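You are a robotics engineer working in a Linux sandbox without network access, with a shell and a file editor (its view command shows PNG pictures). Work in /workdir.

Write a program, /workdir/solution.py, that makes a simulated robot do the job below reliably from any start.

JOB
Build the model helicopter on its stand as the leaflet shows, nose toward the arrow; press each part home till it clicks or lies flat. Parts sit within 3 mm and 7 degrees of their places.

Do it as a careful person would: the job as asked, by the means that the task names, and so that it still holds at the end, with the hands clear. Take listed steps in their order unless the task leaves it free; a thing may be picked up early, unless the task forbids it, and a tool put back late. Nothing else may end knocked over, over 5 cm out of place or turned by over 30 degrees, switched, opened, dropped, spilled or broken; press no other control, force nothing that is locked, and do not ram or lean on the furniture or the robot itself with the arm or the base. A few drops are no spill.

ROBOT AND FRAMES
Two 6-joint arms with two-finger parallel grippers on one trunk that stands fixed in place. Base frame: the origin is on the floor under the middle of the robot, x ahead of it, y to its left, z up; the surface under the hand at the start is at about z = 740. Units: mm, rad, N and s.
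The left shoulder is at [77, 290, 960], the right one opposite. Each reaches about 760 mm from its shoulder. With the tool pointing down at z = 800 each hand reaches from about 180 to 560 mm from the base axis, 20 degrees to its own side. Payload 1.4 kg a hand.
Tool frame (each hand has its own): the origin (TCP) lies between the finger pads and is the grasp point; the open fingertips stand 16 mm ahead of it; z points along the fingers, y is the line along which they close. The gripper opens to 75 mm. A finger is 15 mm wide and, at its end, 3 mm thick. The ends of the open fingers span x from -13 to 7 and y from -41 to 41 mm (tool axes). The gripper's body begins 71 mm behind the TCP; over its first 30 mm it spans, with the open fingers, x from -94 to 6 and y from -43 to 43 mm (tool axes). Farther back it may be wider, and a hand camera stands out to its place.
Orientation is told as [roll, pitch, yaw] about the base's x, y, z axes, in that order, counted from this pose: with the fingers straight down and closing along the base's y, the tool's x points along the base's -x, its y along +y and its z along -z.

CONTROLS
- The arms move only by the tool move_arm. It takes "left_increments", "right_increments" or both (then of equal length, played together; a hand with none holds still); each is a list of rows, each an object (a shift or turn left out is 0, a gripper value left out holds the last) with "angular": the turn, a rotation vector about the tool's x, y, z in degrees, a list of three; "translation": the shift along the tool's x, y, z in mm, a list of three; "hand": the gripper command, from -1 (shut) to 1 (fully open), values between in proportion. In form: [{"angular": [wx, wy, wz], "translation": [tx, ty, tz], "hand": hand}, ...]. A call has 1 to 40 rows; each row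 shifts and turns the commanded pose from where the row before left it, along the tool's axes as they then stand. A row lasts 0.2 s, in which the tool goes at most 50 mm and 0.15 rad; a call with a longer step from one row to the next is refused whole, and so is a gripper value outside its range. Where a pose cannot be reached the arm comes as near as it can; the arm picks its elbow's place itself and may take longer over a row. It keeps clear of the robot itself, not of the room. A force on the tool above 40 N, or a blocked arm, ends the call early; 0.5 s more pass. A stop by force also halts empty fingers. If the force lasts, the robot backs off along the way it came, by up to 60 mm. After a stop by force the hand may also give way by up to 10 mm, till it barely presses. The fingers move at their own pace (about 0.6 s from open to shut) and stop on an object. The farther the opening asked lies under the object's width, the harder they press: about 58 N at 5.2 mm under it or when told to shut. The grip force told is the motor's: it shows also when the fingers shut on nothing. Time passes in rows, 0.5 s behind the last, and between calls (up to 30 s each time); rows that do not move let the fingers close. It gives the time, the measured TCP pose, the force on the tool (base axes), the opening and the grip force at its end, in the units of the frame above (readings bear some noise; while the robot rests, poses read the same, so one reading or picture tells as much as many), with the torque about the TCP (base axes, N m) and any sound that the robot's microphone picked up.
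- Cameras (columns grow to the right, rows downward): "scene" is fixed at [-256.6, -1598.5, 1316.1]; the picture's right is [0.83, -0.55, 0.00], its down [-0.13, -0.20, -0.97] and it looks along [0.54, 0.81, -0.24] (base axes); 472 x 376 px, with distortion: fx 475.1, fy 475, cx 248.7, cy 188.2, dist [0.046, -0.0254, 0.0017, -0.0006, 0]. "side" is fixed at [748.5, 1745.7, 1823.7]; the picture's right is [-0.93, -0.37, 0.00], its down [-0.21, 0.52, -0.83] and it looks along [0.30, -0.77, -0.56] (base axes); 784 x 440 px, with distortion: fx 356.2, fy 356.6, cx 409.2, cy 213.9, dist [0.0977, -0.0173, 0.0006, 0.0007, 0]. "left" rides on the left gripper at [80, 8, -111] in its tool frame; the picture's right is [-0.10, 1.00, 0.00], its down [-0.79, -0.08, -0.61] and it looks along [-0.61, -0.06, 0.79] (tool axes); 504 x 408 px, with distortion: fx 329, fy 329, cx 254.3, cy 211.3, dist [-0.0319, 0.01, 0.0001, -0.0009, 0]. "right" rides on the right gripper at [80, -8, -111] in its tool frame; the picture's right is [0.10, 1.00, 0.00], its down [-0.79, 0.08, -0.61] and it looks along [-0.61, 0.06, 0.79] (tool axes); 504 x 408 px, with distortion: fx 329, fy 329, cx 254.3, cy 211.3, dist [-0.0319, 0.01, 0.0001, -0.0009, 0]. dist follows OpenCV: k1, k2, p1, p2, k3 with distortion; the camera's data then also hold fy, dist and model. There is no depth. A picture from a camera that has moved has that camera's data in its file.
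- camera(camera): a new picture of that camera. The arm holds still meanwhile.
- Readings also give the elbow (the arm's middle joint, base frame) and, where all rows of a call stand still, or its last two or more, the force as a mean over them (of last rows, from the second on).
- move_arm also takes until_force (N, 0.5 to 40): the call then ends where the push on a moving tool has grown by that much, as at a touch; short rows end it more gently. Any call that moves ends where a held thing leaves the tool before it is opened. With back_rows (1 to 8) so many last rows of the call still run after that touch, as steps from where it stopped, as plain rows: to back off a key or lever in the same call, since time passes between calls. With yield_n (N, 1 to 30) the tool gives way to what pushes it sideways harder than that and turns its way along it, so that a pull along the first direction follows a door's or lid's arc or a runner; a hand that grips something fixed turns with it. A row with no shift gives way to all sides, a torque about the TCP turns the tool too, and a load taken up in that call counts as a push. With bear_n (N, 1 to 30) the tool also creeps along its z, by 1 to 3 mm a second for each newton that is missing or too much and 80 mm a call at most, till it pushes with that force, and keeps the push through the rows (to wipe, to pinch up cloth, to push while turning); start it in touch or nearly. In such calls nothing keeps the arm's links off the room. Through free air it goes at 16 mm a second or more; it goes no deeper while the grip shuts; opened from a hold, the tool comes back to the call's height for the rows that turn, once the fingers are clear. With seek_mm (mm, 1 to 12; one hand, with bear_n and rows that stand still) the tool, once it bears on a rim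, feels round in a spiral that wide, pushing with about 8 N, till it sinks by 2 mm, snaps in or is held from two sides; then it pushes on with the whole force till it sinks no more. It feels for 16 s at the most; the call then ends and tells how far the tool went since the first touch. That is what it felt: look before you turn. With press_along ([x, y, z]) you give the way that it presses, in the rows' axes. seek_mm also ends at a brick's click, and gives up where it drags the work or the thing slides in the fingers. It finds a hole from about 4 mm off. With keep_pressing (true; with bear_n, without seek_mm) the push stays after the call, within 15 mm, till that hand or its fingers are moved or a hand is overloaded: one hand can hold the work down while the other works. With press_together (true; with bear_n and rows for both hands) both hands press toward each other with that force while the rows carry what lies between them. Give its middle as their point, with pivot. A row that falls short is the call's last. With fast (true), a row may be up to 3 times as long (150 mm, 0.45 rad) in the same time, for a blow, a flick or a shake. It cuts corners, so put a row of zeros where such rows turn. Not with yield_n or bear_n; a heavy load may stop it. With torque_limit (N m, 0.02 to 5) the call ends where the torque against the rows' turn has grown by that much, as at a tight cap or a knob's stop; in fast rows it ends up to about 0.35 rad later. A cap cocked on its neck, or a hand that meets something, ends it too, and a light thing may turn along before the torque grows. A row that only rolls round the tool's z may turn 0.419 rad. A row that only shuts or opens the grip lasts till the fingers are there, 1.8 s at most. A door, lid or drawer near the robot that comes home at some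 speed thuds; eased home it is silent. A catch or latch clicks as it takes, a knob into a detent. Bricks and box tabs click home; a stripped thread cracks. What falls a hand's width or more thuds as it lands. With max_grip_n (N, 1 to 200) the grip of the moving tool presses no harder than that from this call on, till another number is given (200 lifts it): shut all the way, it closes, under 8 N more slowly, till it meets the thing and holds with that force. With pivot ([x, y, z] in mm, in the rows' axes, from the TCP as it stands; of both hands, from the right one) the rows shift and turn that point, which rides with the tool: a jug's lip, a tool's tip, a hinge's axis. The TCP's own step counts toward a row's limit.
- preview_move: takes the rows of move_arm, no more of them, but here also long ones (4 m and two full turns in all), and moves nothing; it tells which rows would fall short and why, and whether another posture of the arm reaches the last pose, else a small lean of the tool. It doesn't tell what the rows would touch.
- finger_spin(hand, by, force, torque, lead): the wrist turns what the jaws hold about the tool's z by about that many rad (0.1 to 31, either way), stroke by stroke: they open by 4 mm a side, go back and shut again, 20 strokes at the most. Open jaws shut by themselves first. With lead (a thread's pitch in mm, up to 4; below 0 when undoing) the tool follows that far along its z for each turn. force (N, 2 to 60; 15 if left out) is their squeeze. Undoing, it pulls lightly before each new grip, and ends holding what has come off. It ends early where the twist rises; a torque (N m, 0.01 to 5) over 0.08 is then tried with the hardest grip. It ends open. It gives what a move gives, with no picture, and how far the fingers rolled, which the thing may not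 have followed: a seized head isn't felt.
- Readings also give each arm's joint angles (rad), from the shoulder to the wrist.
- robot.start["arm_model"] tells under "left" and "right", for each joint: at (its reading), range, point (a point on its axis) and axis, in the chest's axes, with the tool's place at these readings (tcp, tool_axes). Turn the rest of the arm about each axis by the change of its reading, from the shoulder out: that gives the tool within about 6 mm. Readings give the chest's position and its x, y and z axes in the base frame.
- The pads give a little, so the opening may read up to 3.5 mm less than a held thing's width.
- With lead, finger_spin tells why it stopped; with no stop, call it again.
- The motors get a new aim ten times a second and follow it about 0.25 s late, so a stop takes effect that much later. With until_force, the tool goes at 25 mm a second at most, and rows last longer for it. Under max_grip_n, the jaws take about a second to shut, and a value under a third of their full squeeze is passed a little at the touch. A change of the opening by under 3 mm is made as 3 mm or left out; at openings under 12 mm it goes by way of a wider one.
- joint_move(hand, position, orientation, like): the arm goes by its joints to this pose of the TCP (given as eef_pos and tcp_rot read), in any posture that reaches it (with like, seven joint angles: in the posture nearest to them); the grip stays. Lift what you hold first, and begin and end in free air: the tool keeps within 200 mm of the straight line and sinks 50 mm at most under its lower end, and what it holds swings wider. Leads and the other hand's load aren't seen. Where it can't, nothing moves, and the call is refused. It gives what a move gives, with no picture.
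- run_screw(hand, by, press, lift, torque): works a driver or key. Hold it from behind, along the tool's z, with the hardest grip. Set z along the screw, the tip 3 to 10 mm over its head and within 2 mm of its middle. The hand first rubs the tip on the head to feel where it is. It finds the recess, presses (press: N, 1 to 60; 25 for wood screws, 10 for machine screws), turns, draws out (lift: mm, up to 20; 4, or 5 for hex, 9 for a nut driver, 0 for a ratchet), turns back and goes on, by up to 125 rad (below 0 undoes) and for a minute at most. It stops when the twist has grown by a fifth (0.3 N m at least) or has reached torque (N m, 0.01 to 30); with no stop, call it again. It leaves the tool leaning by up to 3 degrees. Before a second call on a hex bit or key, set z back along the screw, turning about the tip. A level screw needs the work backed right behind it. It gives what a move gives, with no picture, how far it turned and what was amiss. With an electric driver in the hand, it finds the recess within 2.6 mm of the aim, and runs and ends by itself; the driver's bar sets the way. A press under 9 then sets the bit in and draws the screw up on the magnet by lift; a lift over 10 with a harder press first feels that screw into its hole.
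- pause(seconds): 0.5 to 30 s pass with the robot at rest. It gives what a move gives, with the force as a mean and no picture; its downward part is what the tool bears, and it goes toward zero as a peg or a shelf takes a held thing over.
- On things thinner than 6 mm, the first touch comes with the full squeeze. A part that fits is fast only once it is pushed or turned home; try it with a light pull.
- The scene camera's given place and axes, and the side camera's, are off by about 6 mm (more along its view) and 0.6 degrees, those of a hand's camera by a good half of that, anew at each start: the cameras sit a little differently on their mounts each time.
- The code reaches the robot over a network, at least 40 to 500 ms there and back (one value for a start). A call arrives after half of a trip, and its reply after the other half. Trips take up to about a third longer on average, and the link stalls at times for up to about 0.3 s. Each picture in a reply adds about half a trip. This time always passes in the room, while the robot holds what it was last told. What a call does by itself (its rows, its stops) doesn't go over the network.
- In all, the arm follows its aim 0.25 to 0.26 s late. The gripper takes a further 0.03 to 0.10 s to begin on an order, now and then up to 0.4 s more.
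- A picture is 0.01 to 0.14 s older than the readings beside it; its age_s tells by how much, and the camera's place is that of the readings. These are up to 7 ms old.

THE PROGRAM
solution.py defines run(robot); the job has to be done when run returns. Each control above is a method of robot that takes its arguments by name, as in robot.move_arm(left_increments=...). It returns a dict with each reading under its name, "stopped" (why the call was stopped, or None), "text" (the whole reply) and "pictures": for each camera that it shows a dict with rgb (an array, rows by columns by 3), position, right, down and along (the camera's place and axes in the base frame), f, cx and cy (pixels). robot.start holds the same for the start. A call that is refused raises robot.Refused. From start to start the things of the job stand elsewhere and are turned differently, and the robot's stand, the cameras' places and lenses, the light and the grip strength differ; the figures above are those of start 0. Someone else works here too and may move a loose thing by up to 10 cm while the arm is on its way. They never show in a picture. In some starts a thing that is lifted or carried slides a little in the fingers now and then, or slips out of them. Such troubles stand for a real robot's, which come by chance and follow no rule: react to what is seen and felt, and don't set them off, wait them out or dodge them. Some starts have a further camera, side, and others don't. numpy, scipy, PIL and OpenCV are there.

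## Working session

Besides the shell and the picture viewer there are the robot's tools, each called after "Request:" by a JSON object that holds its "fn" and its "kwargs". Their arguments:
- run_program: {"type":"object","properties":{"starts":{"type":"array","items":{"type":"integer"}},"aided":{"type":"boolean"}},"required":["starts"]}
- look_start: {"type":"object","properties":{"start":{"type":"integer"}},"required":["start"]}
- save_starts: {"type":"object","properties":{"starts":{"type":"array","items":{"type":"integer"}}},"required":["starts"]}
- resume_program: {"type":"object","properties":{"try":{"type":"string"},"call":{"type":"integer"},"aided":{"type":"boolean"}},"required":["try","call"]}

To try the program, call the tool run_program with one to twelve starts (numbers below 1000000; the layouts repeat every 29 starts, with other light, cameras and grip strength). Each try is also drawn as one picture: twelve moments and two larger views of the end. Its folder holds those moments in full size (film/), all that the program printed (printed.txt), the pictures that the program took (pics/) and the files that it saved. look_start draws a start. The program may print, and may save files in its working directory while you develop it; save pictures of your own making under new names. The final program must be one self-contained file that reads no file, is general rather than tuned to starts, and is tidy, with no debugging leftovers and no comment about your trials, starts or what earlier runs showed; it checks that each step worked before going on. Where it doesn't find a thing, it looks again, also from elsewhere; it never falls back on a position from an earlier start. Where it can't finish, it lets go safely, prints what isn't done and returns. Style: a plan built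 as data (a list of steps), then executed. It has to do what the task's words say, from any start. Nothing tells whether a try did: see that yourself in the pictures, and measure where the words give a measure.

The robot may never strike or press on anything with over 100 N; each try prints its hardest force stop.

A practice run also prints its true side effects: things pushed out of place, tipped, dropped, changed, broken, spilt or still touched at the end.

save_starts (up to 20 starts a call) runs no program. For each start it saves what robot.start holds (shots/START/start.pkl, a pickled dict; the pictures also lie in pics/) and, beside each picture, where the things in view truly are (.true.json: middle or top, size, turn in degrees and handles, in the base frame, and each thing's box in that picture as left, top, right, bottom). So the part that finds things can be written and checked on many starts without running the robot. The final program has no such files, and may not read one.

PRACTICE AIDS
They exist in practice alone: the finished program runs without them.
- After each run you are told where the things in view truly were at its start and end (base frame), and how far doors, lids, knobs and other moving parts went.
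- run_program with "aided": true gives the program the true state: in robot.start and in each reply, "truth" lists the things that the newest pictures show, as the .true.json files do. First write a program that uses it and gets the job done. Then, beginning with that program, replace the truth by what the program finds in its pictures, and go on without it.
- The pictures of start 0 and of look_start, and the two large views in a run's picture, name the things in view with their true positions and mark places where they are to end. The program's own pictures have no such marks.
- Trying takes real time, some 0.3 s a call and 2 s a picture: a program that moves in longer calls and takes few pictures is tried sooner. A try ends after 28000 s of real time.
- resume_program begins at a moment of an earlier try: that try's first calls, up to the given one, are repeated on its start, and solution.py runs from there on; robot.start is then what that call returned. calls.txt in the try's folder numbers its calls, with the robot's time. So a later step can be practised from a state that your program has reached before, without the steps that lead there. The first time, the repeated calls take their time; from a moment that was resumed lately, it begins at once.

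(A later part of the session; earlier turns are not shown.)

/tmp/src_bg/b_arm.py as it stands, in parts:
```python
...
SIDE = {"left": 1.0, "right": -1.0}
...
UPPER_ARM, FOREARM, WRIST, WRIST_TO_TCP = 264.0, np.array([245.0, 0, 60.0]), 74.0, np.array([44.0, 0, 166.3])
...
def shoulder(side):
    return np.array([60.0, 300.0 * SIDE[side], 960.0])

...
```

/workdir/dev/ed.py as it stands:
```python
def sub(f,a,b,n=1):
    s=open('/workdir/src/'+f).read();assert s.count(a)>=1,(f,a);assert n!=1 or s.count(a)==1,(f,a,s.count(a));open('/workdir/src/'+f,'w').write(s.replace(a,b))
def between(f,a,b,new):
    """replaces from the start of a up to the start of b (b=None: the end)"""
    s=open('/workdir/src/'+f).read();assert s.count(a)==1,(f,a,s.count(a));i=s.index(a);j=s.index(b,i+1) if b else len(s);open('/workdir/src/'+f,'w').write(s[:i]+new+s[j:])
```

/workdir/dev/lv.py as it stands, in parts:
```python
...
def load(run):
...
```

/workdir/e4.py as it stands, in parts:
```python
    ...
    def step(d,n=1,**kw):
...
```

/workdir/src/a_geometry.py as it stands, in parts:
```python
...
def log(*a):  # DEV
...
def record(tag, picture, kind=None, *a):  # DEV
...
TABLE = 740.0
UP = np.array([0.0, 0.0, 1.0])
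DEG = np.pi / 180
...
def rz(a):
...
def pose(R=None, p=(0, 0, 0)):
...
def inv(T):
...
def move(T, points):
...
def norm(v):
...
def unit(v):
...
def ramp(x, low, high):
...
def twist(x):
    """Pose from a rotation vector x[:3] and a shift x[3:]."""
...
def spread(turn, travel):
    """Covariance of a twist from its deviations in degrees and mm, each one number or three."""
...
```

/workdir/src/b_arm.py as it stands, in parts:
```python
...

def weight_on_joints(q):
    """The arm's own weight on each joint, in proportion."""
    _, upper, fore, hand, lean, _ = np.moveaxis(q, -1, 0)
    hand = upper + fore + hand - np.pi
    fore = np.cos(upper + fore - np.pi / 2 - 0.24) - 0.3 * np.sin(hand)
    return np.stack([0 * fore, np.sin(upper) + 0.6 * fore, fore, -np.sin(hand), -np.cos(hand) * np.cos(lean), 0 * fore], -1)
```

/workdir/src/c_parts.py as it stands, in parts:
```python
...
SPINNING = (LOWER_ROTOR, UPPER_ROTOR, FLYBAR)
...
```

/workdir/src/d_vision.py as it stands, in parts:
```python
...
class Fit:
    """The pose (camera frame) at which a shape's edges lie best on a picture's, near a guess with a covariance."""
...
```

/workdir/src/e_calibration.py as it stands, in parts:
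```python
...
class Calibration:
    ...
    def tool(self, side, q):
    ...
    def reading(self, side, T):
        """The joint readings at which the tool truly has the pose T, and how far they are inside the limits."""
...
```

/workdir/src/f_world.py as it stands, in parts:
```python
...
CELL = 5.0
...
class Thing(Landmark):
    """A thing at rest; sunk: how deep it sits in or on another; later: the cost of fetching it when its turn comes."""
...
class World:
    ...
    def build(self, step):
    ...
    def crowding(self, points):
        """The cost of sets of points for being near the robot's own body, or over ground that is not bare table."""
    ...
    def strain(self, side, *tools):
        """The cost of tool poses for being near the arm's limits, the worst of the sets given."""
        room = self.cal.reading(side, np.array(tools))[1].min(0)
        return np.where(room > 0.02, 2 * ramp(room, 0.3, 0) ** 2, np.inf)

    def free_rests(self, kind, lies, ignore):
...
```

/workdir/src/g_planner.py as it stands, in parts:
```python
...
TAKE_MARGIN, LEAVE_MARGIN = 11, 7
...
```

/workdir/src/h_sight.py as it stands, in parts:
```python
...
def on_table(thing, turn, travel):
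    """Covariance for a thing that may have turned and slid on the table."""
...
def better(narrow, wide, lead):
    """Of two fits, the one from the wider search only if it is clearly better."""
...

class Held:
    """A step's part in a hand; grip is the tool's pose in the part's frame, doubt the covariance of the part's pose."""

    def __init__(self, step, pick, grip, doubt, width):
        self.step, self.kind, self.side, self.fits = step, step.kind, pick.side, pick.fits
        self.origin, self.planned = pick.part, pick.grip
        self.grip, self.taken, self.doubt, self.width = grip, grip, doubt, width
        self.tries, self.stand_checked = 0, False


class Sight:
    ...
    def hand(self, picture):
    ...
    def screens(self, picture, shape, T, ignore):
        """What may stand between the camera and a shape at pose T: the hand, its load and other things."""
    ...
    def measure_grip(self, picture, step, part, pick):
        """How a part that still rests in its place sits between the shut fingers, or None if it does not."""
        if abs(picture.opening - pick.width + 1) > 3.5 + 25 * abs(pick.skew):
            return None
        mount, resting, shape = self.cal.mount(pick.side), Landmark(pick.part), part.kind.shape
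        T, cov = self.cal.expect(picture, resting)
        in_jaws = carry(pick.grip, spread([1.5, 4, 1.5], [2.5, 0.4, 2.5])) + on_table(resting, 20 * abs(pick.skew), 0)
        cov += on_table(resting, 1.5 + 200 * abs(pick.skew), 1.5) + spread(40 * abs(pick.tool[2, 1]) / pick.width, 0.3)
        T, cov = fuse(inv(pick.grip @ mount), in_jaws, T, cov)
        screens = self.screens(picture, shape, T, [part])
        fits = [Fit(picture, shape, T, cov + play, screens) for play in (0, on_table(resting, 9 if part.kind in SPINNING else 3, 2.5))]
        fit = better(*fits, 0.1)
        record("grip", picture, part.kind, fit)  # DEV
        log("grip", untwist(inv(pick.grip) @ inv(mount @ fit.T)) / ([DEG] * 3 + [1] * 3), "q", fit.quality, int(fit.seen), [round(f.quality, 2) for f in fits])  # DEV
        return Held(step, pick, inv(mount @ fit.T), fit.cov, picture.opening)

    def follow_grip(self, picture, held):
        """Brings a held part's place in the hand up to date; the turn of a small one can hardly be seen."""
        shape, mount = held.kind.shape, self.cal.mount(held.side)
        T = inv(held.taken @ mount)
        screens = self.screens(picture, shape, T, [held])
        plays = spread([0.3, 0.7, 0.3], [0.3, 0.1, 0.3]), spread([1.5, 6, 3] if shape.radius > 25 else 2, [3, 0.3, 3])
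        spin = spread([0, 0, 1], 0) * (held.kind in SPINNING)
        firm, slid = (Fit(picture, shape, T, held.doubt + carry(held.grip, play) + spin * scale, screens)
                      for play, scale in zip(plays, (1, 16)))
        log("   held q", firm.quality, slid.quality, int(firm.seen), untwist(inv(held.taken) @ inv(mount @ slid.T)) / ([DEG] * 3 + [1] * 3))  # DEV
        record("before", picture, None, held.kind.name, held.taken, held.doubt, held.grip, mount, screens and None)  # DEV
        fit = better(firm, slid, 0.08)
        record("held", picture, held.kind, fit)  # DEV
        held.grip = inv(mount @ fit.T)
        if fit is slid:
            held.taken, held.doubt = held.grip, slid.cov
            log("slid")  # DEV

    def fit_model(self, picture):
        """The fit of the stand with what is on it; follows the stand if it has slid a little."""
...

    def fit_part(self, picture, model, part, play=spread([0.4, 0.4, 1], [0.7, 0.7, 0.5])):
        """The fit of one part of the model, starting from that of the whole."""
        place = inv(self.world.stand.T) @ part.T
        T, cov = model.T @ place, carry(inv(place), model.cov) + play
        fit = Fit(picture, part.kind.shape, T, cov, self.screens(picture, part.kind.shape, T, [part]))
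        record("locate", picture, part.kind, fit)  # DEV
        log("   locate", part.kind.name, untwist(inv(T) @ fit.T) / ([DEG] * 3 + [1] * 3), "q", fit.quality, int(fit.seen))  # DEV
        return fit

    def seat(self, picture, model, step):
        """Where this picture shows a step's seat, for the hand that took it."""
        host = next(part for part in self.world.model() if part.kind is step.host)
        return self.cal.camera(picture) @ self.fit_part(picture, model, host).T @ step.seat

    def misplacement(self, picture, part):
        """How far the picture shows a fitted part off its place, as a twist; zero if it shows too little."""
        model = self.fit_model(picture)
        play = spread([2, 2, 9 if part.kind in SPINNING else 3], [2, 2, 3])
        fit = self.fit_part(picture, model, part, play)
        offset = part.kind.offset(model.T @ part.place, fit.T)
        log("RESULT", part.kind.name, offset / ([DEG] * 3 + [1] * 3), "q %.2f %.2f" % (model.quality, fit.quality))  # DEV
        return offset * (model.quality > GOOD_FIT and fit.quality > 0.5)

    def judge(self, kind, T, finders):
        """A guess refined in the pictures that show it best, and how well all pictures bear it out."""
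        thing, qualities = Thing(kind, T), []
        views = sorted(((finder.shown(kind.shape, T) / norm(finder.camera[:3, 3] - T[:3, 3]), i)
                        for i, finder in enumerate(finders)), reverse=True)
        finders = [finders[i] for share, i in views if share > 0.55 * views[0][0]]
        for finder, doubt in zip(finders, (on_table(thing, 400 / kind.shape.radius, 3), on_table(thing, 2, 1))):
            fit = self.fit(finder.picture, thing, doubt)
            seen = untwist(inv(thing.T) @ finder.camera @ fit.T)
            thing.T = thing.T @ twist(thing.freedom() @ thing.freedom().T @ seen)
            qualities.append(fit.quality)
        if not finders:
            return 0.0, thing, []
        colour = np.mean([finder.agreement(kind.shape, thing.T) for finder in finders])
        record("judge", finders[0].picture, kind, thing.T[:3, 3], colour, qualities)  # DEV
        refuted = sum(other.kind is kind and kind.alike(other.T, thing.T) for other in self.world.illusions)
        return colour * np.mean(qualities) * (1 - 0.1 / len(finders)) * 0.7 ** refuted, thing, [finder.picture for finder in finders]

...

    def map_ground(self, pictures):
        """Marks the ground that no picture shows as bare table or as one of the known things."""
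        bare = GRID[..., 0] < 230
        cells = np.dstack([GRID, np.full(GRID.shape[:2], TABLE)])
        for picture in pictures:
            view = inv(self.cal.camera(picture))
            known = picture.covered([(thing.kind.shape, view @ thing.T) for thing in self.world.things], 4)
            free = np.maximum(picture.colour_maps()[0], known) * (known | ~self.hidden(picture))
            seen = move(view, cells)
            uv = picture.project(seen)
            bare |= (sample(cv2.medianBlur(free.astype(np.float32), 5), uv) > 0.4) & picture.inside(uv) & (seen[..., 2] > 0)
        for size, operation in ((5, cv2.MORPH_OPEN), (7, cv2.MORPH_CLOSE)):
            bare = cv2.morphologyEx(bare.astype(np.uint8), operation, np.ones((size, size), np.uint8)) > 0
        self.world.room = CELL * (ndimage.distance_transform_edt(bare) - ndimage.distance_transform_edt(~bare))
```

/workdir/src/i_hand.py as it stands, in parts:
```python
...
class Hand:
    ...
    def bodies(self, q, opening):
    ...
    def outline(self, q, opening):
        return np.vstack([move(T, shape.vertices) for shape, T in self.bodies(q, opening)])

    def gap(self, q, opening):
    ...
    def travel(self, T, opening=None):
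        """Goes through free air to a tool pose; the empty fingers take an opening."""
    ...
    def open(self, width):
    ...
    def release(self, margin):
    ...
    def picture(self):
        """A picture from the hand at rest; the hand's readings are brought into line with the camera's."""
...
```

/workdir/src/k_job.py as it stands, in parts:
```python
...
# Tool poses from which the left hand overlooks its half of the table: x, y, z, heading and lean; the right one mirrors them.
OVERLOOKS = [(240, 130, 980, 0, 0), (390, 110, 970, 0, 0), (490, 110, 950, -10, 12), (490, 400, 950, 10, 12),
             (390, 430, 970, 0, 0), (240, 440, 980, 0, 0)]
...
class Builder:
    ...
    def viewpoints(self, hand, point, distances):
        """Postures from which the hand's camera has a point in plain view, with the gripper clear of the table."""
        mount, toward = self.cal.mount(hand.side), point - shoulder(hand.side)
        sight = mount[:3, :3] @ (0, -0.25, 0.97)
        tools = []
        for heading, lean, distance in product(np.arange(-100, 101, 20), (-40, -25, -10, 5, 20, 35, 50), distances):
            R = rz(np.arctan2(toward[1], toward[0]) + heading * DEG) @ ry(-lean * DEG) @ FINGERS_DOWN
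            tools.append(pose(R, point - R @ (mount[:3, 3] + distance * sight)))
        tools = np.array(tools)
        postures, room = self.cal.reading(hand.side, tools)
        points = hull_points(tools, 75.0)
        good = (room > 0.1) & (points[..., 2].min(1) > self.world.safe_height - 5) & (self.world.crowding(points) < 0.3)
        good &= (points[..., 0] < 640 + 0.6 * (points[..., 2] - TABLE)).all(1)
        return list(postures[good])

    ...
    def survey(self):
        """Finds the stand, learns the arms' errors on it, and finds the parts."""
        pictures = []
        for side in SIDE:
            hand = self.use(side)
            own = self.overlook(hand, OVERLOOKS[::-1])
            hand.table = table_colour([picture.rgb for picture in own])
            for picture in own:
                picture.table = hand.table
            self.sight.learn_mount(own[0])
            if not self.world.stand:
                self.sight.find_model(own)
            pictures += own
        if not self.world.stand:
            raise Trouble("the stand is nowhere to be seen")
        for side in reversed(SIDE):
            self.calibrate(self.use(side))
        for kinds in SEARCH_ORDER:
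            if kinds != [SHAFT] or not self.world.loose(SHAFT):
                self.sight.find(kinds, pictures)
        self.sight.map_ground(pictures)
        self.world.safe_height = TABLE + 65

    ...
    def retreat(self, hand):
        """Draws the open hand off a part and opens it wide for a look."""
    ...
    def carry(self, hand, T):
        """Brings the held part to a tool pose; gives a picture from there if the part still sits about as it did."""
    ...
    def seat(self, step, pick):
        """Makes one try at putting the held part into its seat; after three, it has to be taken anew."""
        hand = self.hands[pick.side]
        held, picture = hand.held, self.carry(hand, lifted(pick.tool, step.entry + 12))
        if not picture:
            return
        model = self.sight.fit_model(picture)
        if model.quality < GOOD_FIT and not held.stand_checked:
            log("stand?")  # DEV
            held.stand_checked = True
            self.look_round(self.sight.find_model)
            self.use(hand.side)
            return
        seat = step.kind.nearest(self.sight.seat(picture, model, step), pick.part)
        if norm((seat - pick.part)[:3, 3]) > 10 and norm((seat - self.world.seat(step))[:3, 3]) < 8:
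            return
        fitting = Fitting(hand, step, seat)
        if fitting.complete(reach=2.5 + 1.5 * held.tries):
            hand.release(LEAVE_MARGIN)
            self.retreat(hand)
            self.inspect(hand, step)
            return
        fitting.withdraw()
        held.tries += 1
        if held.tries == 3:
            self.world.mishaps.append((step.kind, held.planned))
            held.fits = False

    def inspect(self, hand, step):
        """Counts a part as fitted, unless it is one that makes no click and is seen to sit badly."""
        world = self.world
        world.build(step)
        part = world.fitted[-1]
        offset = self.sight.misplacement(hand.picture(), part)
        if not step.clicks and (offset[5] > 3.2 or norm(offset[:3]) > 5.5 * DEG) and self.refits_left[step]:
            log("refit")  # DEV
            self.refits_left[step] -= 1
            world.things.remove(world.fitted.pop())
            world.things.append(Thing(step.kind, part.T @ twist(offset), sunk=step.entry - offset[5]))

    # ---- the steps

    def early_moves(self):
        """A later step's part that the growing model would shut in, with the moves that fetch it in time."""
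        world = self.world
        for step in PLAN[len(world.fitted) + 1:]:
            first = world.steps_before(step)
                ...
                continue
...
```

View /workdir/v/a.png

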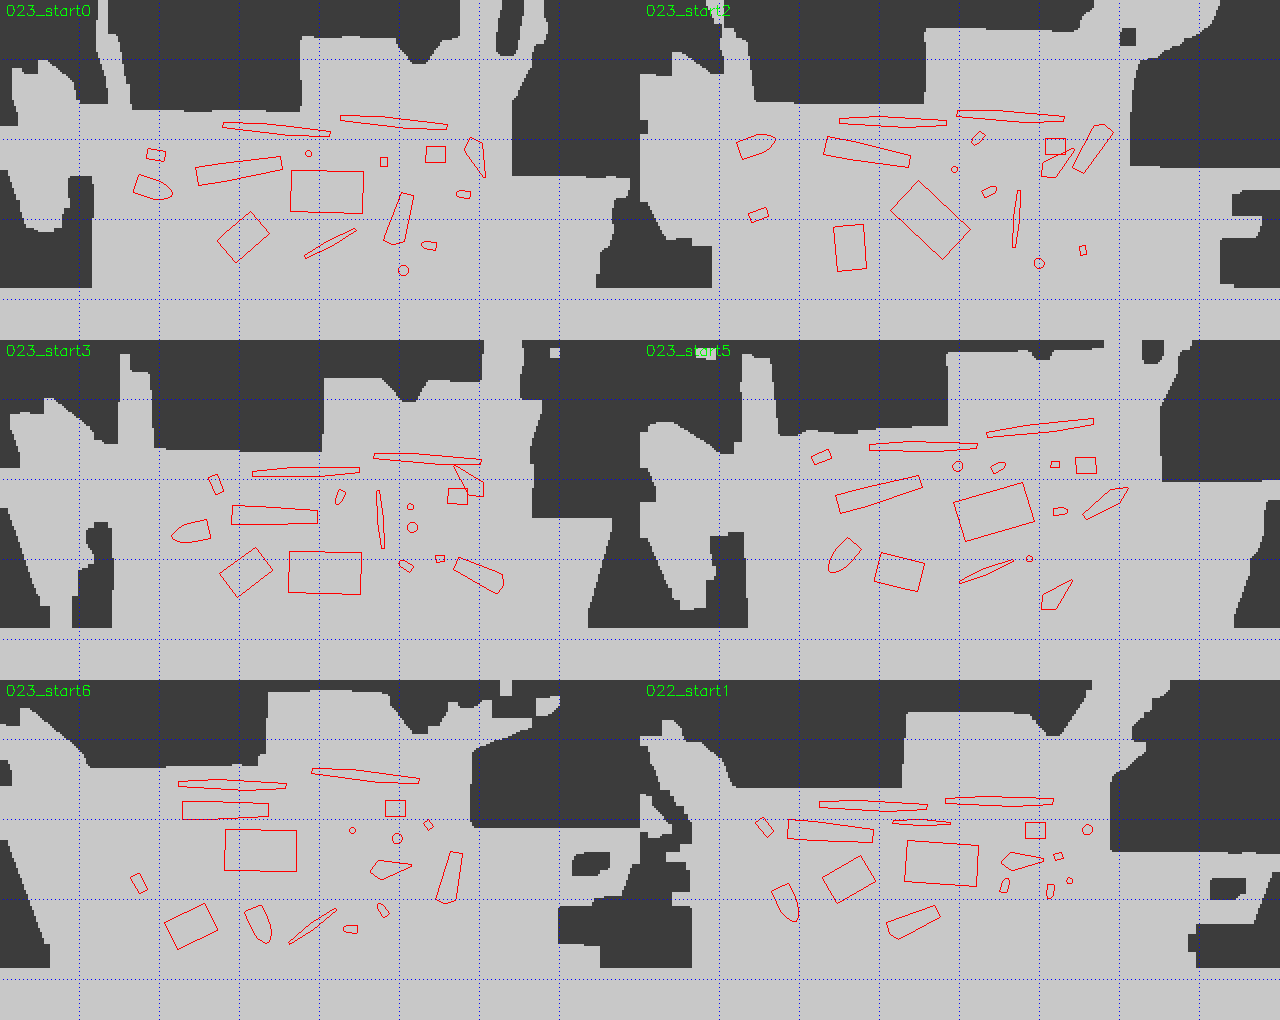

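```bash
cd /workdir; cat > /tmp/e2.py <<'EOF'
import sys; sys.path.insert(0,'dev')
from ed import *
sub('b_arm.py','''def weight_on_joints(q):''','''def wrist_corners(side, tools):
    """The outline from above of the wrist's housing, for any number of tool poses."""
    middle = tools[..., :3, 3] - tools[..., :3, :3] @ WRIST_TO_TCP
    out = unit((middle - shoulder(side)) * (1, 1, 0))
    return np.stack([middle + a * out + b * np.cross(UP, out) for a in (0, 90) for b in (-48, 48)], -2)


def weight_on_joints(q):''')
sub('f_world.py','''        """The cost of tool poses for being near the arm's limits, the worst of the sets given."""
        room = self.cal.reading(side, np.array(tools))[1].min(0)
        return np.where(room > 0.02, 2 * ramp(room, 0.3, 0) ** 2, np.inf)
''','''        """The cost of tool poses for bringing the arm near its limits or the room, the worst of the sets given."""
        room = self.cal.reading(side, np.array(tools))[1].min(0)
        return np.where(room > 0.02, 2 * ramp(room, 0.3, 0) ** 2, np.inf) + self.crowding(wrist_corners(side, tools[0]))
''')
sub('i_hand.py','''        return np.vstack([move(T, shape.vertices) for shape, T in self.bodies(q, opening)])
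''','''        bodies = self.bodies(q, opening)
        return np.vstack([move(T, shape.vertices) for shape, T in bodies] + [wrist_corners(self.side, bodies[0][1])])
''')
sub('k_job.py','''        good = (room > 0.1) & (points[..., 2].min(1) > self.world.safe_height - 5) & (self.world.crowding(points) < 0.3)
        good &= (points[..., 0] < 640 + 0.6 * (points[..., 2] - TABLE)).all(1)
''','''        good = (room > 0.1) & (points[..., 2].min(1) > self.world.safe_height - 5)
        good &= self.world.crowding(np.hstack([points, wrist_corners(hand.side, tools)])) < 1
''')
sub('k_job.py','(490, 400, 950, 10, 12)','(450, 380, 950, 10, 18)')
sub('k_job.py','''        for side in reversed(SIDE):
            self.calibrate''','''        self.sight.map_ground(pictures, 115)
        for side in reversed(SIDE):
            self.calibrate''')
sub('k_job.py','self.sight.map_ground(pictures)\n','self.sight.map_ground(pictures, 35)\n')
sub('h_sight.py','''    def map_ground(self, pictures):
        """Marks the ground that no picture shows as bare table or as one of the known things."""''','''    def map_ground(self, pictures, smallest):
        """Marks patches of ground over some size that no picture shows as bare table or as one of the known things."""''')
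sub('h_sight.py','(7, cv2.MORPH_CLOSE)','(round(smallest / CELL), cv2.MORPH_CLOSE)')
sub('h_sight.py','''class Held:''','''def fit_turned(picture, kind, T, cov, screens, span):
    """The best fit; for a part that spins, of guesses that are turned by up to so many degrees."""
    if kind not in SPINNING:
        return Fit(picture, kind.shape, T, cov, screens)
    fits = {turn: Fit(picture, kind.shape, T @ pose(rz(turn * DEG)), cov + spread([0, 0, 2.5], 0), screens)
            for turn in range(-span, span + 1, 6)}
    most = max(fit.seen for fit in fits.values()) + 1
    return fits[max(fits, key=lambda turn: fits[turn].quality * (fits[turn].seen / most) ** 0.3 - 0.03 * abs(turn) / span)]


class Held:''')
sub('h_sight.py','''        fits = [Fit(picture, shape, T, cov + play, screens) for play in (0, on_table(resting, 9 if part.kind in SPINNING else 3, 2.5))]
        fit = better(*fits, 0.1)
''','''        fits = Fit(picture, shape, T, cov, screens), fit_turned(picture, part.kind, T, cov + on_table(resting, 3, 2.5), screens, 18)
        fit = better(*fits, 0.1)
''')
between('h_sight.py','        plays = spread([0.3, 0.7, 0.3]','        log("   held q"','''        creep = spread([0.3, 0.7, 0.3], [0.3, 0.1, 0.3])
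        slip = spread([1.5, 6, 3] if shape.radius > 25 else 2, [3, 0.3, 3])
        firm = Fit(picture, shape, T, held.doubt + carry(held.grip, creep) + spread([0, 0, held.kind in SPINNING], 0), screens)
        slid = fit_turned(picture, held.kind, T, held.doubt + carry(held.grip, slip), screens, 12)
''')
between('h_sight.py','    def fit_part(','        record("locate"','''    def fit_part(self, picture, model, part, play, span=6):
        """The fit of one part of the model, starting from that of the whole."""
        place = inv(self.world.stand.T) @ part.T
        T, cov = model.T @ place, carry(inv(place), model.cov) + play
        fit = fit_turned(picture, part.kind, T, cov, self.screens(picture, part.kind.shape, T, [part]), span)
''')
sub('h_sight.py','self.fit_part(picture, model, host).T @ step.seat','self.fit_part(picture, model, host, spread([0.4, 0.4, 1], [0.7, 0.7, 0.5])).T @ step.seat')
between('h_sight.py','    def misplacement(','    def judge(','''    def misplacement(self, picture, part):
        """How far the picture shows a fitted part off its place, as a twist; None if it does not show it there."""
        model = self.fit_model(picture)
        for span in (6, 90) if part.kind in SPINNING else (6,):
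            fit = self.fit_part(picture, model, part, spread([2, 2, 3], [2, 2, 3]), span)
            offset = part.kind.offset(model.T @ part.place, fit.T)
            log("RESULT", part.kind.name, offset / ([DEG] * 3 + [1] * 3), "q %.2f %.2f" % (model.quality, fit.quality))  # DEV
            if fit.quality > 0.55 and fit.seen > 12 and norm(offset[3:5]) < 5:
                return offset

''')
sub('k_job.py','''            hand.release(LEAVE_MARGIN)
            self.retreat(hand)
            self.inspect(hand, step)
''','''            hand.release(LEAVE_MARGIN)
            self.retreat(hand)
            self.world.build(step)
            self.inspect(hand, step, self.world.clicks > fitting.clicks)
''')
between('k_job.py','    def inspect(','    # ---- the steps','''    def views(self, hand, thing):
        """A picture from where the hand is, then others that overlook a thing from either side."""
        yield hand.picture()
        postures = sorted(self.viewpoints(hand, move(thing.T, thing.kind.shape.middle), (200, 260)), key=lambda q: q[5])
        for q in postures[len(postures) // 5::len(postures) // 2 + 1]:
            hand.travel(self.cal.tool(hand.side, q), 75)
            yield hand.picture()

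    def inspect(self, hand, step, clicked):
        """Checks the part that was fitted last; one that is missing or sits badly counts as loose again."""
        world, part, offset = self.world, self.world.fitted[-1], np.zeros(6)
        if step.clicks and clicked:
            self.sight.misplacement(hand.picture(), part)  # DEV
            return
        offsets = (self.sight.misplacement(picture, part) for picture in self.views(hand, part))
        offset = next((offset for offset in offsets if offset is not None), None)
        if offset is None:
            log("missing")  # DEV
            world.things.remove(world.fitted.pop())
        elif (step.clicks or offset[5] > 3.5 or norm(offset[:3]) > 5.5 * DEG) and self.refits_left[step]:
            log("refit")  # DEV
            self.refits_left[step] -= 1
            world.things.remove(world.fitted.pop())
            world.things.append(Thing(step.kind, part.T @ twist(offset), sunk=step.entry - offset[5]))

''')
EOF
python /tmp/e2.py; python build.py; python - <<'EOF'
import json,glob,numpy as np
B=[]
for s in range(29):
    for f in glob.glob('shots/%d/pics/*.true.json'%s):
        d=json.load(open(f));d=d if isinstance(d,list) else d['things']
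        b=[t for t in d if t['name']=='shaft block']
        if b: B.append((s,*b[0]['centre'][:2],b[0]['yaw']));break
print(np.array(B).astype(int).T)
EOF
```

```text
2145 lines
[[   0    2    3    4    5    8   10   11   12   13   14   15   16   17
    18   19   21   24   26]
 [ 572  572  572  572  622  572  572  572  622  572  572  572  536  622
   572  622  570  572  572]
 [-280 -230 -330 -280 -330 -280 -330 -280 -130 -380 -480 -280 -250 -280
  -280 -330 -356 -380 -280]
 [ -90  -90  -90  -90  -90  -90  -90  -90  -90  -90  -90  -90  -85  -90
   -90  -90  -90  -90  -90]]
```

```bash
cd /workdir; sed -i 's/(450, 380, 950, 10, 18)/(435, 375, 950, 10, 18)/' src/k_job.py; python build.py
```

```text
2145 lines
```

Request:
{"fn": "run_program", "kwargs": {"starts": [0,3,4,7,8,12,14,16], "aided": true}}

```text
start 0: the program ran to its end; ended at 1416 s after 762 calls; force stops 0; side effects: none; picture: runs/025_start0/film.png
truly, at the start (base frame, mm): building stand middle [475.0, -10.0, 749.0], turned -90.0 degrees; flight battery middle [559.0, 420.0, 749.0], turned -98.0 degrees; swashplate middle [281.0, -204.0, 746.0], turned 137.0 degrees; lower rotor middle [628.0, 119.0, 747.0], turned -93.0 degrees; rotor spacer middle [568.0, 37.0, 749.0], turned -140.0 degrees; upper rotor middle [649.0, -174.0, 747.0], turned -93.0 degrees; landing gear middle [357.0, 197.0, 757.0], turned 132.0 degrees; helicopter frame middle [526.0, 211.0, 758.0], turned -80.0 degrees; motor middle [346.0, -267.0, 749.0], turned 82.0 degrees; motor middle [475.0, -350.0, 749.0], turned 86.0 degrees; main shaft middle [566.0, -383.0, 756.0], turned 164.0 degrees; receiver middle [551.0, -151.0, 749.0], turned 91.0 degrees; tail boom middle [410.0, -190.0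, 757.0], turned 169.0 degrees; canopy middle [473.0, 423.0, 761.0], turned 73.0 degrees; flybar middle [346.0, -20.0, 749.0], turned 119.0 degrees; shaft block middle [572.0, -280.0, 755.0], turned -90.0 degrees
truly, at the end (base frame, mm): building stand middle [475.0, -10.0, 749.0], turned -90.0 degrees; flight battery middle [474.0, 63.0, 798.0], turned -89.0 degrees; swashplate middle [475.0, -10.0, 838.0], turned -97.0 degrees; lower rotor middle [475.0, -10.0, 851.0], turned 155.0 degrees; rotor spacer middle [475.0, -10.0, 867.0], turned -25.0 degrees; upper rotor middle [475.0, -10.0, 883.0], turned -113.0 degrees; landing gear middle [475.0, -10.0, 769.0], turned 90.0 degrees; helicopter frame middle [475.0, -5.0, 798.0], turned -89.0 degrees; motor middle [474.0, 19.0, 806.0], turned 74.0 degrees; motor middle [475.0, -39.0, 806.0], turned -75.0 degrees; main shaft middle [475.0, -10.0, 846.0], turned 150.0 degrees; receiver middle [476.0, -70.0, 797.0], turned -89.0 degrees; tail boom middle [477.0, -155.0, 813.0], turned -90.0 degrees; canopy middle [473.0, 81.0, 810.0], turned -89.0 degrees; flybar middle [475.0, -10.0, 900.0], turned 91.0 degrees; dust cover middle [265.0, -750.0, 779.0], turned -90.0 degrees
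The helicopter is built.
cpu 146, time 1416, calls 762, pictures 117

start 3: the program ran to its end; ended at 1497 s after 812 calls; force stops 0; side effects: none; picture: runs/025_start3/film.png
truly, at the start (base frame, mm): building stand middle [371.0, -3.0, 749.0], turned 91.0 degrees; flight battery middle [585.0, 275.0, 749.0], turned 24.0 degrees; swashplate middle [491.0, -219.0, 746.0], turned -7.0 degrees; lower rotor middle [621.0, 51.0, 747.0], turned -86.0 degrees; rotor spacer middle [542.0, -212.0, 749.0], turned -46.0 degrees; upper rotor middle [662.0, -251.0, 747.0], turned 89.0 degrees; landing gear middle [367.0, 193.0, 757.0], turned 128.0 degrees; helicopter frame middle [510.0, 127.0, 758.0], turned -90.0 degrees; motor middle [560.0, -35.0, 749.0], turned 159.0 degrees; motor middle [395.0, -204.0, 749.0], turned 58.0 degrees; main shaft middle [611.0, -355.0, 756.0], turned -2.0 degrees; receiver middle [415.0, -290.0, 749.0], turned 5.0 degrees; tail boom middle [373.0, -388.0, 757.0], turned -110.0 degrees; canopy middle [461.0, 336.0, 761.0], turned -76.0 degrees; flybar middle [508.0, -138.0, 749.0], turned -174.0 degrees; shaft block middle [572.0, -330.0, 755.0], turned -90.0 degrees
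truly, at the end (base frame, mm): building stand middle [371.0, -3.0, 749.0], turned 91.0 degrees; flight battery middle [372.0, -76.0, 797.0], turned -90.0 degrees; swashplate middle [372.0, -3.0, 838.0], turned 115.0 degrees; lower rotor middle [372.0, -3.0, 851.0], turned 154.0 degrees; upper rotor middle [372.0, -3.0, 883.0], turned 66.0 degrees; landing gear middle [371.0, -3.0, 769.0], turned 90.0 degrees; helicopter frame middle [371.0, -8.0, 798.0], turned 90.0 degrees; motor middle [372.0, -32.0, 806.0], turned -62.0 degrees; motor middle [371.0, 26.0, 806.0], turned -120.0 degrees; main shaft middle [371.0, -3.0, 846.0], turned 77.0 degrees; receiver middle [371.0, 57.0, 797.0], turned 90.0 degrees; tail boom middle [371.0, 142.0, 813.0], turned 90.0 degrees; canopy middle [372.0, -95.0, 810.0], turned 90.0 degrees; flybar middle [371.0, -3.0, 900.0], turned -90.0 degrees; shaft block middle [572.0, -330.0, 755.0], turned -90.0 degrees
The helicopter is built.
cpu 105, time 1497, calls 812, pictures 137

start 4: the program ran to its end; ended at 1627 s after 1146 calls; force stops 0; side effects: none; picture: runs/025_start4/film.png
truly, at the start (base frame, mm): building stand middle [475.0, -10.0, 749.0], turned -90.0 degrees; flight battery middle [486.0, 390.0, 749.0], turned -58.0 degrees; swashplate middle [239.0, -91.0, 746.0], turned 29.0 degrees; lower rotor middle [633.0, 117.0, 747.0], turned -89.0 degrees; rotor spacer middle [363.0, -116.0, 749.0], turned 85.0 degrees; upper rotor middle [651.0, -167.0, 747.0], turned -90.0 degrees; landing gear middle [345.0, 199.0, 757.0], turned 22.0 degrees; helicopter frame middle [551.0, 228.0, 758.0], turned -80.0 degrees; motor middle [533.0, -169.0, 749.0], turned 156.0 degrees; motor middle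 [389.0, -21.0, 749.0], turned -73.0 degrees; main shaft middle [557.0, -200.0, 756.0], turned 107.0 degrees; receiver middle [332.0, -21.0, 749.0], turned -104.0 degrees; tail boom middle [446.0, -216.0, 757.0], turned -117.0 degrees; canopy middle [313.0, 79.0, 761.0], turned 45.0 degrees; flybar middle [563.0, -39.0, 749.0], turned -83.0 degrees; shaft block middle [572.0, -280.0, 755.0], turned -90.0 degrees
truly, at the end (base frame, mm): building stand middle [475.0, -10.0, 749.0], turned -90.0 degrees; swashplate middle [475.0, -10.0, 838.0], turned -165.0 degrees; lower rotor middle [475.0, -10.0, 851.0], turned -24.0 degrees; rotor spacer middle [475.0, -10.0, 867.0], turned 117.0 degrees; upper rotor middle [475.0, -10.0, 883.0], turned -113.0 degrees; landing gear middle [475.0, -10.0, 769.0], turned -90.0 degrees; helicopter frame middle [475.0, -5.0, 798.0], turned -89.0 degrees; motor middle [475.0, -39.0, 806.0], turned -77.0 degrees; motor middle [475.0, 19.0, 806.0], turned 150.0 degrees; main shaft middle [475.0, -10.0, 846.0], turned 15.0 degrees; receiver middle [476.0, -70.0, 797.0], turned -88.0 degrees; tail boom middle [477.0, -155.0, 813.0], turned -89.0 degrees; canopy middle [474.0, 82.0, 810.0], turned -89.0 degrees; flybar middle [475.0, -10.0, 900.0], turned -90.0 degrees; dust cover middle [265.0, -750.0, 779.0], turned -90.0 degrees
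The helicopter is built.
cpu 176, time 1627, calls 1146, pictures 118

start 7: the program ran to its end; ended at 1385 s after 790 calls; force stops 0; side effects: none; picture: runs/025_start7/film.png
truly, at the start (base frame, mm): building stand middle [475.0, 40.0, 749.0], turned -90.0 degrees; flight battery middle [572.0, 435.0, 749.0], turned 61.0 degrees; swashplate middle [584.0, -139.0, 746.0], turned 14.0 degrees; lower rotor middle [621.0, 115.0, 747.0], turned -88.0 degrees; rotor spacer middle [645.0, -260.0, 749.0], turned 28.0 degrees; upper rotor middle [473.0, -373.0, 747.0], turned 85.0 degrees; landing gear middle [362.0, 261.0, 757.0], turned 111.0 degrees; helicopter frame middle [547.0, 255.0, 758.0], turned -83.0 degrees; motor middle [450.0, -136.0, 749.0], turned 74.0 degrees; motor middle [343.0, -314.0, 749.0], turned 169.0 degrees; main shaft middle [280.0, -181.0, 756.0], turned -152.0 degrees; receiver middle [628.0, -62.0, 749.0], turned 19.0 degrees; tail boom middle [324.0, 76.0, 757.0], turned 147.0 degrees; canopy middle [355.0, 409.0, 761.0], turned -140.0 degrees; flybar middle [565.0, -6.0, 749.0], turned -86.0 degrees; dust cover middle [265.0, -700.0, 779.0], turned -90.0 degrees
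truly, at the end (base frame, mm): building stand middle [475.0, 40.0, 749.0], turned -90.0 degrees; flight battery middle [474.0, 113.0, 797.0], turned -90.0 degrees; swashplate middle [475.0, 40.0, 838.0], turned 37.0 degrees; lower rotor middle [475.0, 40.0, 851.0], turned -25.0 degrees; upper rotor middle [475.0, 40.0, 883.0], turned -114.0 degrees; landing gear middle [475.0, 40.0, 769.0], turned 90.0 degrees; helicopter frame middle [475.0, 45.0, 798.0], turned -90.0 degrees; motor middle [475.0, 11.0, 806.0], turned -55.0 degrees; motor middle [475.0, 69.0, 806.0], turned 151.0 degrees; main shaft middle [475.0, 40.0, 846.0], turned -2.0 degrees; receiver middle [475.0, -20.0, 797.0], turned 90.0 degrees; tail boom middle [475.0, -105.0, 813.0], turned -90.0 degrees; canopy middle [474.0, 131.0, 810.0], turned -88.0 degrees; flybar middle [475.0, 40.0, 900.0], turned 90.0 degrees; dust cover middle [265.0, -700.0, 779.0], turned -90.0 degrees; new comb middle [426.0, -705.0, 756.0], turned -90.0 degrees
The helicopter is built.
cpu 115, time 1385, calls 790, pictures 129

start 8: the program ran to its end; ended at 554 s after 229 calls; force stops 0; side effects: none; picture: runs/025_start8/film.png
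truly, at the start (base frame, mm): building stand middle [475.0, -10.0, 749.0], turned -90.0 degrees; flight battery middle [486.0, 186.0, 749.0], turned -27.0 degrees; swashplate middle [523.0, -157.0, 746.0], turned 105.0 degrees; lower rotor middle [627.0, 125.0, 747.0], turned -90.0 degrees; rotor spacer middle [663.0, -154.0, 749.0], turned -107.0 degrees; upper rotor middle [315.0, -2.0, 747.0], turned 108.0 degrees; landing gear middle [334.0, 228.0, 757.0], turned 89.0 degrees; helicopter frame middle [565.0, 185.0, 758.0], turned -90.0 degrees; motor middle [651.0, -85.0, 749.0], turned 68.0 degrees; motor middle [546.0, -376.0, 749.0], turned 127.0 degrees; main shaft middle [644.0, -367.0, 756.0], turned -41.0 degrees; receiver middle [498.0, -418.0, 749.0], turned 153.0 degrees; tail boom middle [385.0, -182.0, 757.0], turned -173.0 degrees; canopy middle [480.0, 310.0, 761.0], turned -121.0 degrees; flybar middle [575.0, -71.0, 749.0], turned -93.0 degrees; shaft block middle [572.0, -280.0, 755.0], turned -90.0 degrees
truly, at the end (base frame, mm): building stand middle [475.0, -10.0, 749.0], turned -90.0 degrees; flight battery middle [486.0, 186.0, 749.0], turned -27.0 degrees; swashplate middle [523.0, -157.0, 746.0], turned 105.0 degrees; lower rotor middle [627.0, 125.0, 747.0], turned -90.0 degrees; upper rotor middle [315.0, -2.0, 747.0], turned 108.0 degrees; landing gear middle [475.0, -10.0, 769.0], turned 90.0 degrees; helicopter frame middle [475.0, -5.0, 798.0], turned -89.0 degrees; motor middle [696.0, -10.0, 750.0], turned -24.0 degrees; motor middle [474.0, 19.0, 806.0], turned 148.0 degrees; main shaft middle [644.0, -367.0, 756.0], turned -41.0 degrees; receiver middle [498.0, -418.0, 749.0], turned 153.0 degrees; tail boom middle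 [385.0, -182.0, 757.0], turned -173.0 degrees; canopy middle [480.0, 310.0, 761.0], turned -121.0 degrees; flybar middle [362.0, -307.0, 749.0], turned -149.0 degrees; dust cover middle [265.0, -750.0, 779.0], turned -90.0 degrees
Stopped: no way was found to bring the motor to its place
Not done: fit the motor; fit the receiver; fit the battery; fit the main shaft; fit the canopy; fit the tail boom; fit the swashplate; fit the lower rotor; fit the spacer; fit the upper rotor; fit the flybar
cpu 134, time 554, calls 229, pictures 53

start 12: the program ran to its end; ended at 3692 s after 1782 calls; force stops 1, the hardest at 52 N; side effects: none; picture: runs/025_start12/film.png
truly, at the start (base frame, mm): building stand middle [525.0, 140.0, 749.0], turned -90.0 degrees; flight battery middle [587.0, 557.0, 749.0], turned -29.0 degrees; swashplate middle [412.0, 213.0, 746.0], turned -156.0 degrees; lower rotor middle [677.0, 275.0, 747.0], turned -90.0 degrees; rotor spacer middle [443.0, -3.0, 749.0], turned 132.0 degrees; upper rotor middle [706.0, -52.0, 747.0], turned -89.0 degrees; landing gear middle [418.0, 451.0, 757.0], turned 10.0 degrees; helicopter frame middle [604.0, 362.0, 758.0], turned -80.0 degrees; motor middle [459.0, -95.0, 749.0], turned -78.0 degrees; motor middle [511.0, -270.0, 749.0], turned 17.0 degrees; main shaft middle [393.0, 79.0, 756.0], turned -2.0 degrees; receiver middle [419.0, -191.0, 749.0], turned -68.0 degrees; tail boom middle [550.0, -119.0, 765.0], turned -83.0 degrees; canopy middle [458.0, 342.0, 761.0], turned -92.0 degrees; flybar middle [620.0, 40.0, 749.0], turned -105.0 degrees; shaft block middle [622.0, -130.0, 755.0], turned -90.0 degrees
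truly, at the end (base frame, mm): building stand middle [525.0, 140.0, 749.0], turned -90.0 degrees; flight battery middle [527.0, 214.0, 798.0], turned 88.0 degrees; swashplate middle [525.0, 140.0, 838.0], turned -176.0 degrees; lower rotor middle [525.0, 140.0, 851.0], turned -26.0 degrees; rotor spacer middle [525.0, 140.0, 867.0], turned 50.0 degrees; upper rotor middle [525.0, 140.0, 883.0], turned -161.0 degrees; landing gear middle [525.0, 140.0, 769.0], turned -91.0 degrees; helicopter frame middle [525.0, 145.0, 798.0], turned -92.0 degrees; motor middle [526.0, 169.0, 806.0], turned -95.0 degrees; motor middle [524.0, 111.0, 806.0], turned -151.0 degrees; main shaft middle [525.0, 140.0, 846.0], turned 75.0 degrees; receiver middle [523.0, 80.0, 797.0], turned 88.0 degrees; tail boom middle [520.0, -5.0, 813.0], turned -92.0 degrees; canopy middle [527.0, 231.0, 810.0], turned -91.0 degrees; flybar middle [374.0, 270.0, 749.0], turned 59.0 degrees; dust cover middle [315.0, -600.0, 779.0], turned -90.0 degrees
Stopped: the flybar would not go into its place
Not done: fit the flybar
cpu 325, time 3692, calls 1782, pictures 260

start 14: the program ran to its end; ended at 1592 s after 880 calls; force stops 0; side effects: none; picture: runs/025_start14/film.png
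truly, at the start (base frame, mm): building stand middle [394.0, 27.0, 749.0], turned -4.0 degrees; flight battery middle [512.0, 164.0, 749.0], turned -40.0 degrees; swashplate middle [501.0, -446.0, 746.0], turned 34.0 degrees; lower rotor middle [627.0, -75.0, 747.0], turned -90.0 degrees; rotor spacer middle [419.0, -520.0, 749.0], turned -86.0 degrees; upper rotor middle [668.0, -395.0, 747.0], turned -108.0 degrees; landing gear middle [408.0, 182.0, 757.0], turned -101.0 degrees; helicopter frame middle [550.0, 14.0, 758.0], turned -85.0 degrees; motor middle [432.0, -574.0, 749.0], turned 110.0 degrees; motor middle [567.0, -371.0, 749.0], turned 99.0 degrees; main shaft middle [491.0, -338.0, 756.0], turned 100.0 degrees; receiver middle [441.0, -159.0, 749.0], turned -19.0 degrees; tail boom middle [330.0, -421.0, 757.0], turned 147.0 degrees; canopy middle [378.0, -171.0, 761.0], turned -104.0 degrees; flybar middle [549.0, -189.0, 749.0], turned -97.0 degrees; shaft block middle [572.0, -480.0, 755.0], turned -90.0 degrees
truly, at the end (base frame, mm): building stand middle [393.0, 25.0, 749.0], turned -2.0 degrees; flight battery middle [312.0, -78.0, 749.0], turned -3.0 degrees; swashplate middle [393.0, 25.0, 838.0], turned 81.0 degrees; lower rotor middle [393.0, 25.0, 851.0], turned -118.0 degrees; rotor spacer middle [392.0, 25.0, 867.0], turned -58.0 degrees; upper rotor middle [393.0, 25.0, 883.0], turned -27.0 degrees; landing gear middle [393.0, 25.0, 769.0], turned 178.0 degrees; helicopter frame middle [388.0, 25.0, 798.0], turned -2.0 degrees; motor middle [422.0, 24.0, 806.0], turned -63.0 degrees; motor middle [364.0, 26.0, 806.0], turned -85.0 degrees; main shaft middle [393.0, 25.0, 846.0], turned -13.0 degrees; receiver middle [453.0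, 23.0, 797.0], turned -2.0 degrees; tail boom middle [538.0, 20.0, 813.0], turned -2.0 degrees; canopy middle [301.0, 28.0, 810.0], turned -2.0 degrees; flybar middle [393.0, 25.0, 900.0], turned 178.0 degrees; shaft block middle [572.0, -480.0, 755.0], turned -90.0 degrees
The helicopter is built.
cpu 120, time 1592, calls 880, pictures 137

start 16: the program ran to its end; ended at 368 s after 161 calls; force stops 0; side effects: none; picture: runs/025_start16/film.png
truly, at the start (base frame, mm): building stand middle [441.0, 36.0, 749.0], turned 6.0 degrees; flight battery middle [329.0, 173.0, 749.0], turned 110.0 degrees; swashplate middle [371.0, -177.0, 746.0], turned 178.0 degrees; lower rotor middle [628.0, 138.0, 747.0], turned -87.0 degrees; rotor spacer middle [457.0, -146.0, 749.0], turned -66.0 degrees; upper rotor middle [661.0, -192.0, 747.0], turned -82.0 degrees; landing gear middle [321.0, 294.0, 757.0], turned -90.0 degrees; helicopter frame middle [525.0, 386.0, 758.0], turned -68.0 degrees; motor middle [240.0, -93.0, 749.0], turned 132.0 degrees; motor middle [354.0, -251.0, 749.0], turned -4.0 degrees; main shaft middle [533.0, -289.0, 756.0], turned -144.0 degrees; receiver middle [406.0, -274.0, 749.0], turned 113.0 degrees; tail boom middle [310.0, -359.0, 757.0], turned 24.0 degrees; canopy middle [424.0, 163.0, 761.0], turned 3.0 degrees; flybar middle [569.0, -19.0, 749.0], turned -83.0 degrees; shaft block middle [536.0, -250.0, 755.0], turned -85.0 degrees
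truly, at the end (base frame, mm): building stand middle [441.0, 36.0, 749.0], turned 6.0 degrees; flight battery middle [329.0, 173.0, 749.0], turned 110.0 degrees; swashplate middle [371.0, -177.0, 746.0], turned 178.0 degrees; lower rotor middle [628.0, 138.0, 747.0], turned -87.0 degrees; rotor spacer middle [457.0, -146.0, 749.0], turned -66.0 degrees; upper rotor middle [661.0, -192.0, 747.0], turned -82.0 degrees; landing gear middle [441.0, 36.0, 769.0], turned -174.0 degrees; helicopter frame middle [436.0, 36.0, 798.0], turned 5.0 degrees; motor middle [240.0, -93.0, 749.0], turned 132.0 degrees; motor middle [354.0, -251.0, 749.0], turned -4.0 degrees; main shaft middle [533.0, -289.0, 756.0], turned -144.0 degrees; receiver middle [406.0, -274.0, 749.0], turned 113.0 degrees; tail boom middle [310.0, -359.0, 757.0], turned 24.0 degrees; canopy middle [424.0, 163.0, 761.0], turned 3.0 degrees; flybar middle [340.0, 424.0, 749.0], turned -1.0 degrees; dust cover middle [265.0, -750.0, 779.0], turned -90.0 degrees
Stopped: the left hand cannot reach its goal
Not done: fit the motor; fit the motor; fit the receiver; fit the battery; fit the main shaft; fit the canopy; fit the tail boom; fit the swashplate; fit the lower rotor; fit the spacer; fit the upper rotor; fit the flybar
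cpu 106, time 368, calls 161, pictures 39
```

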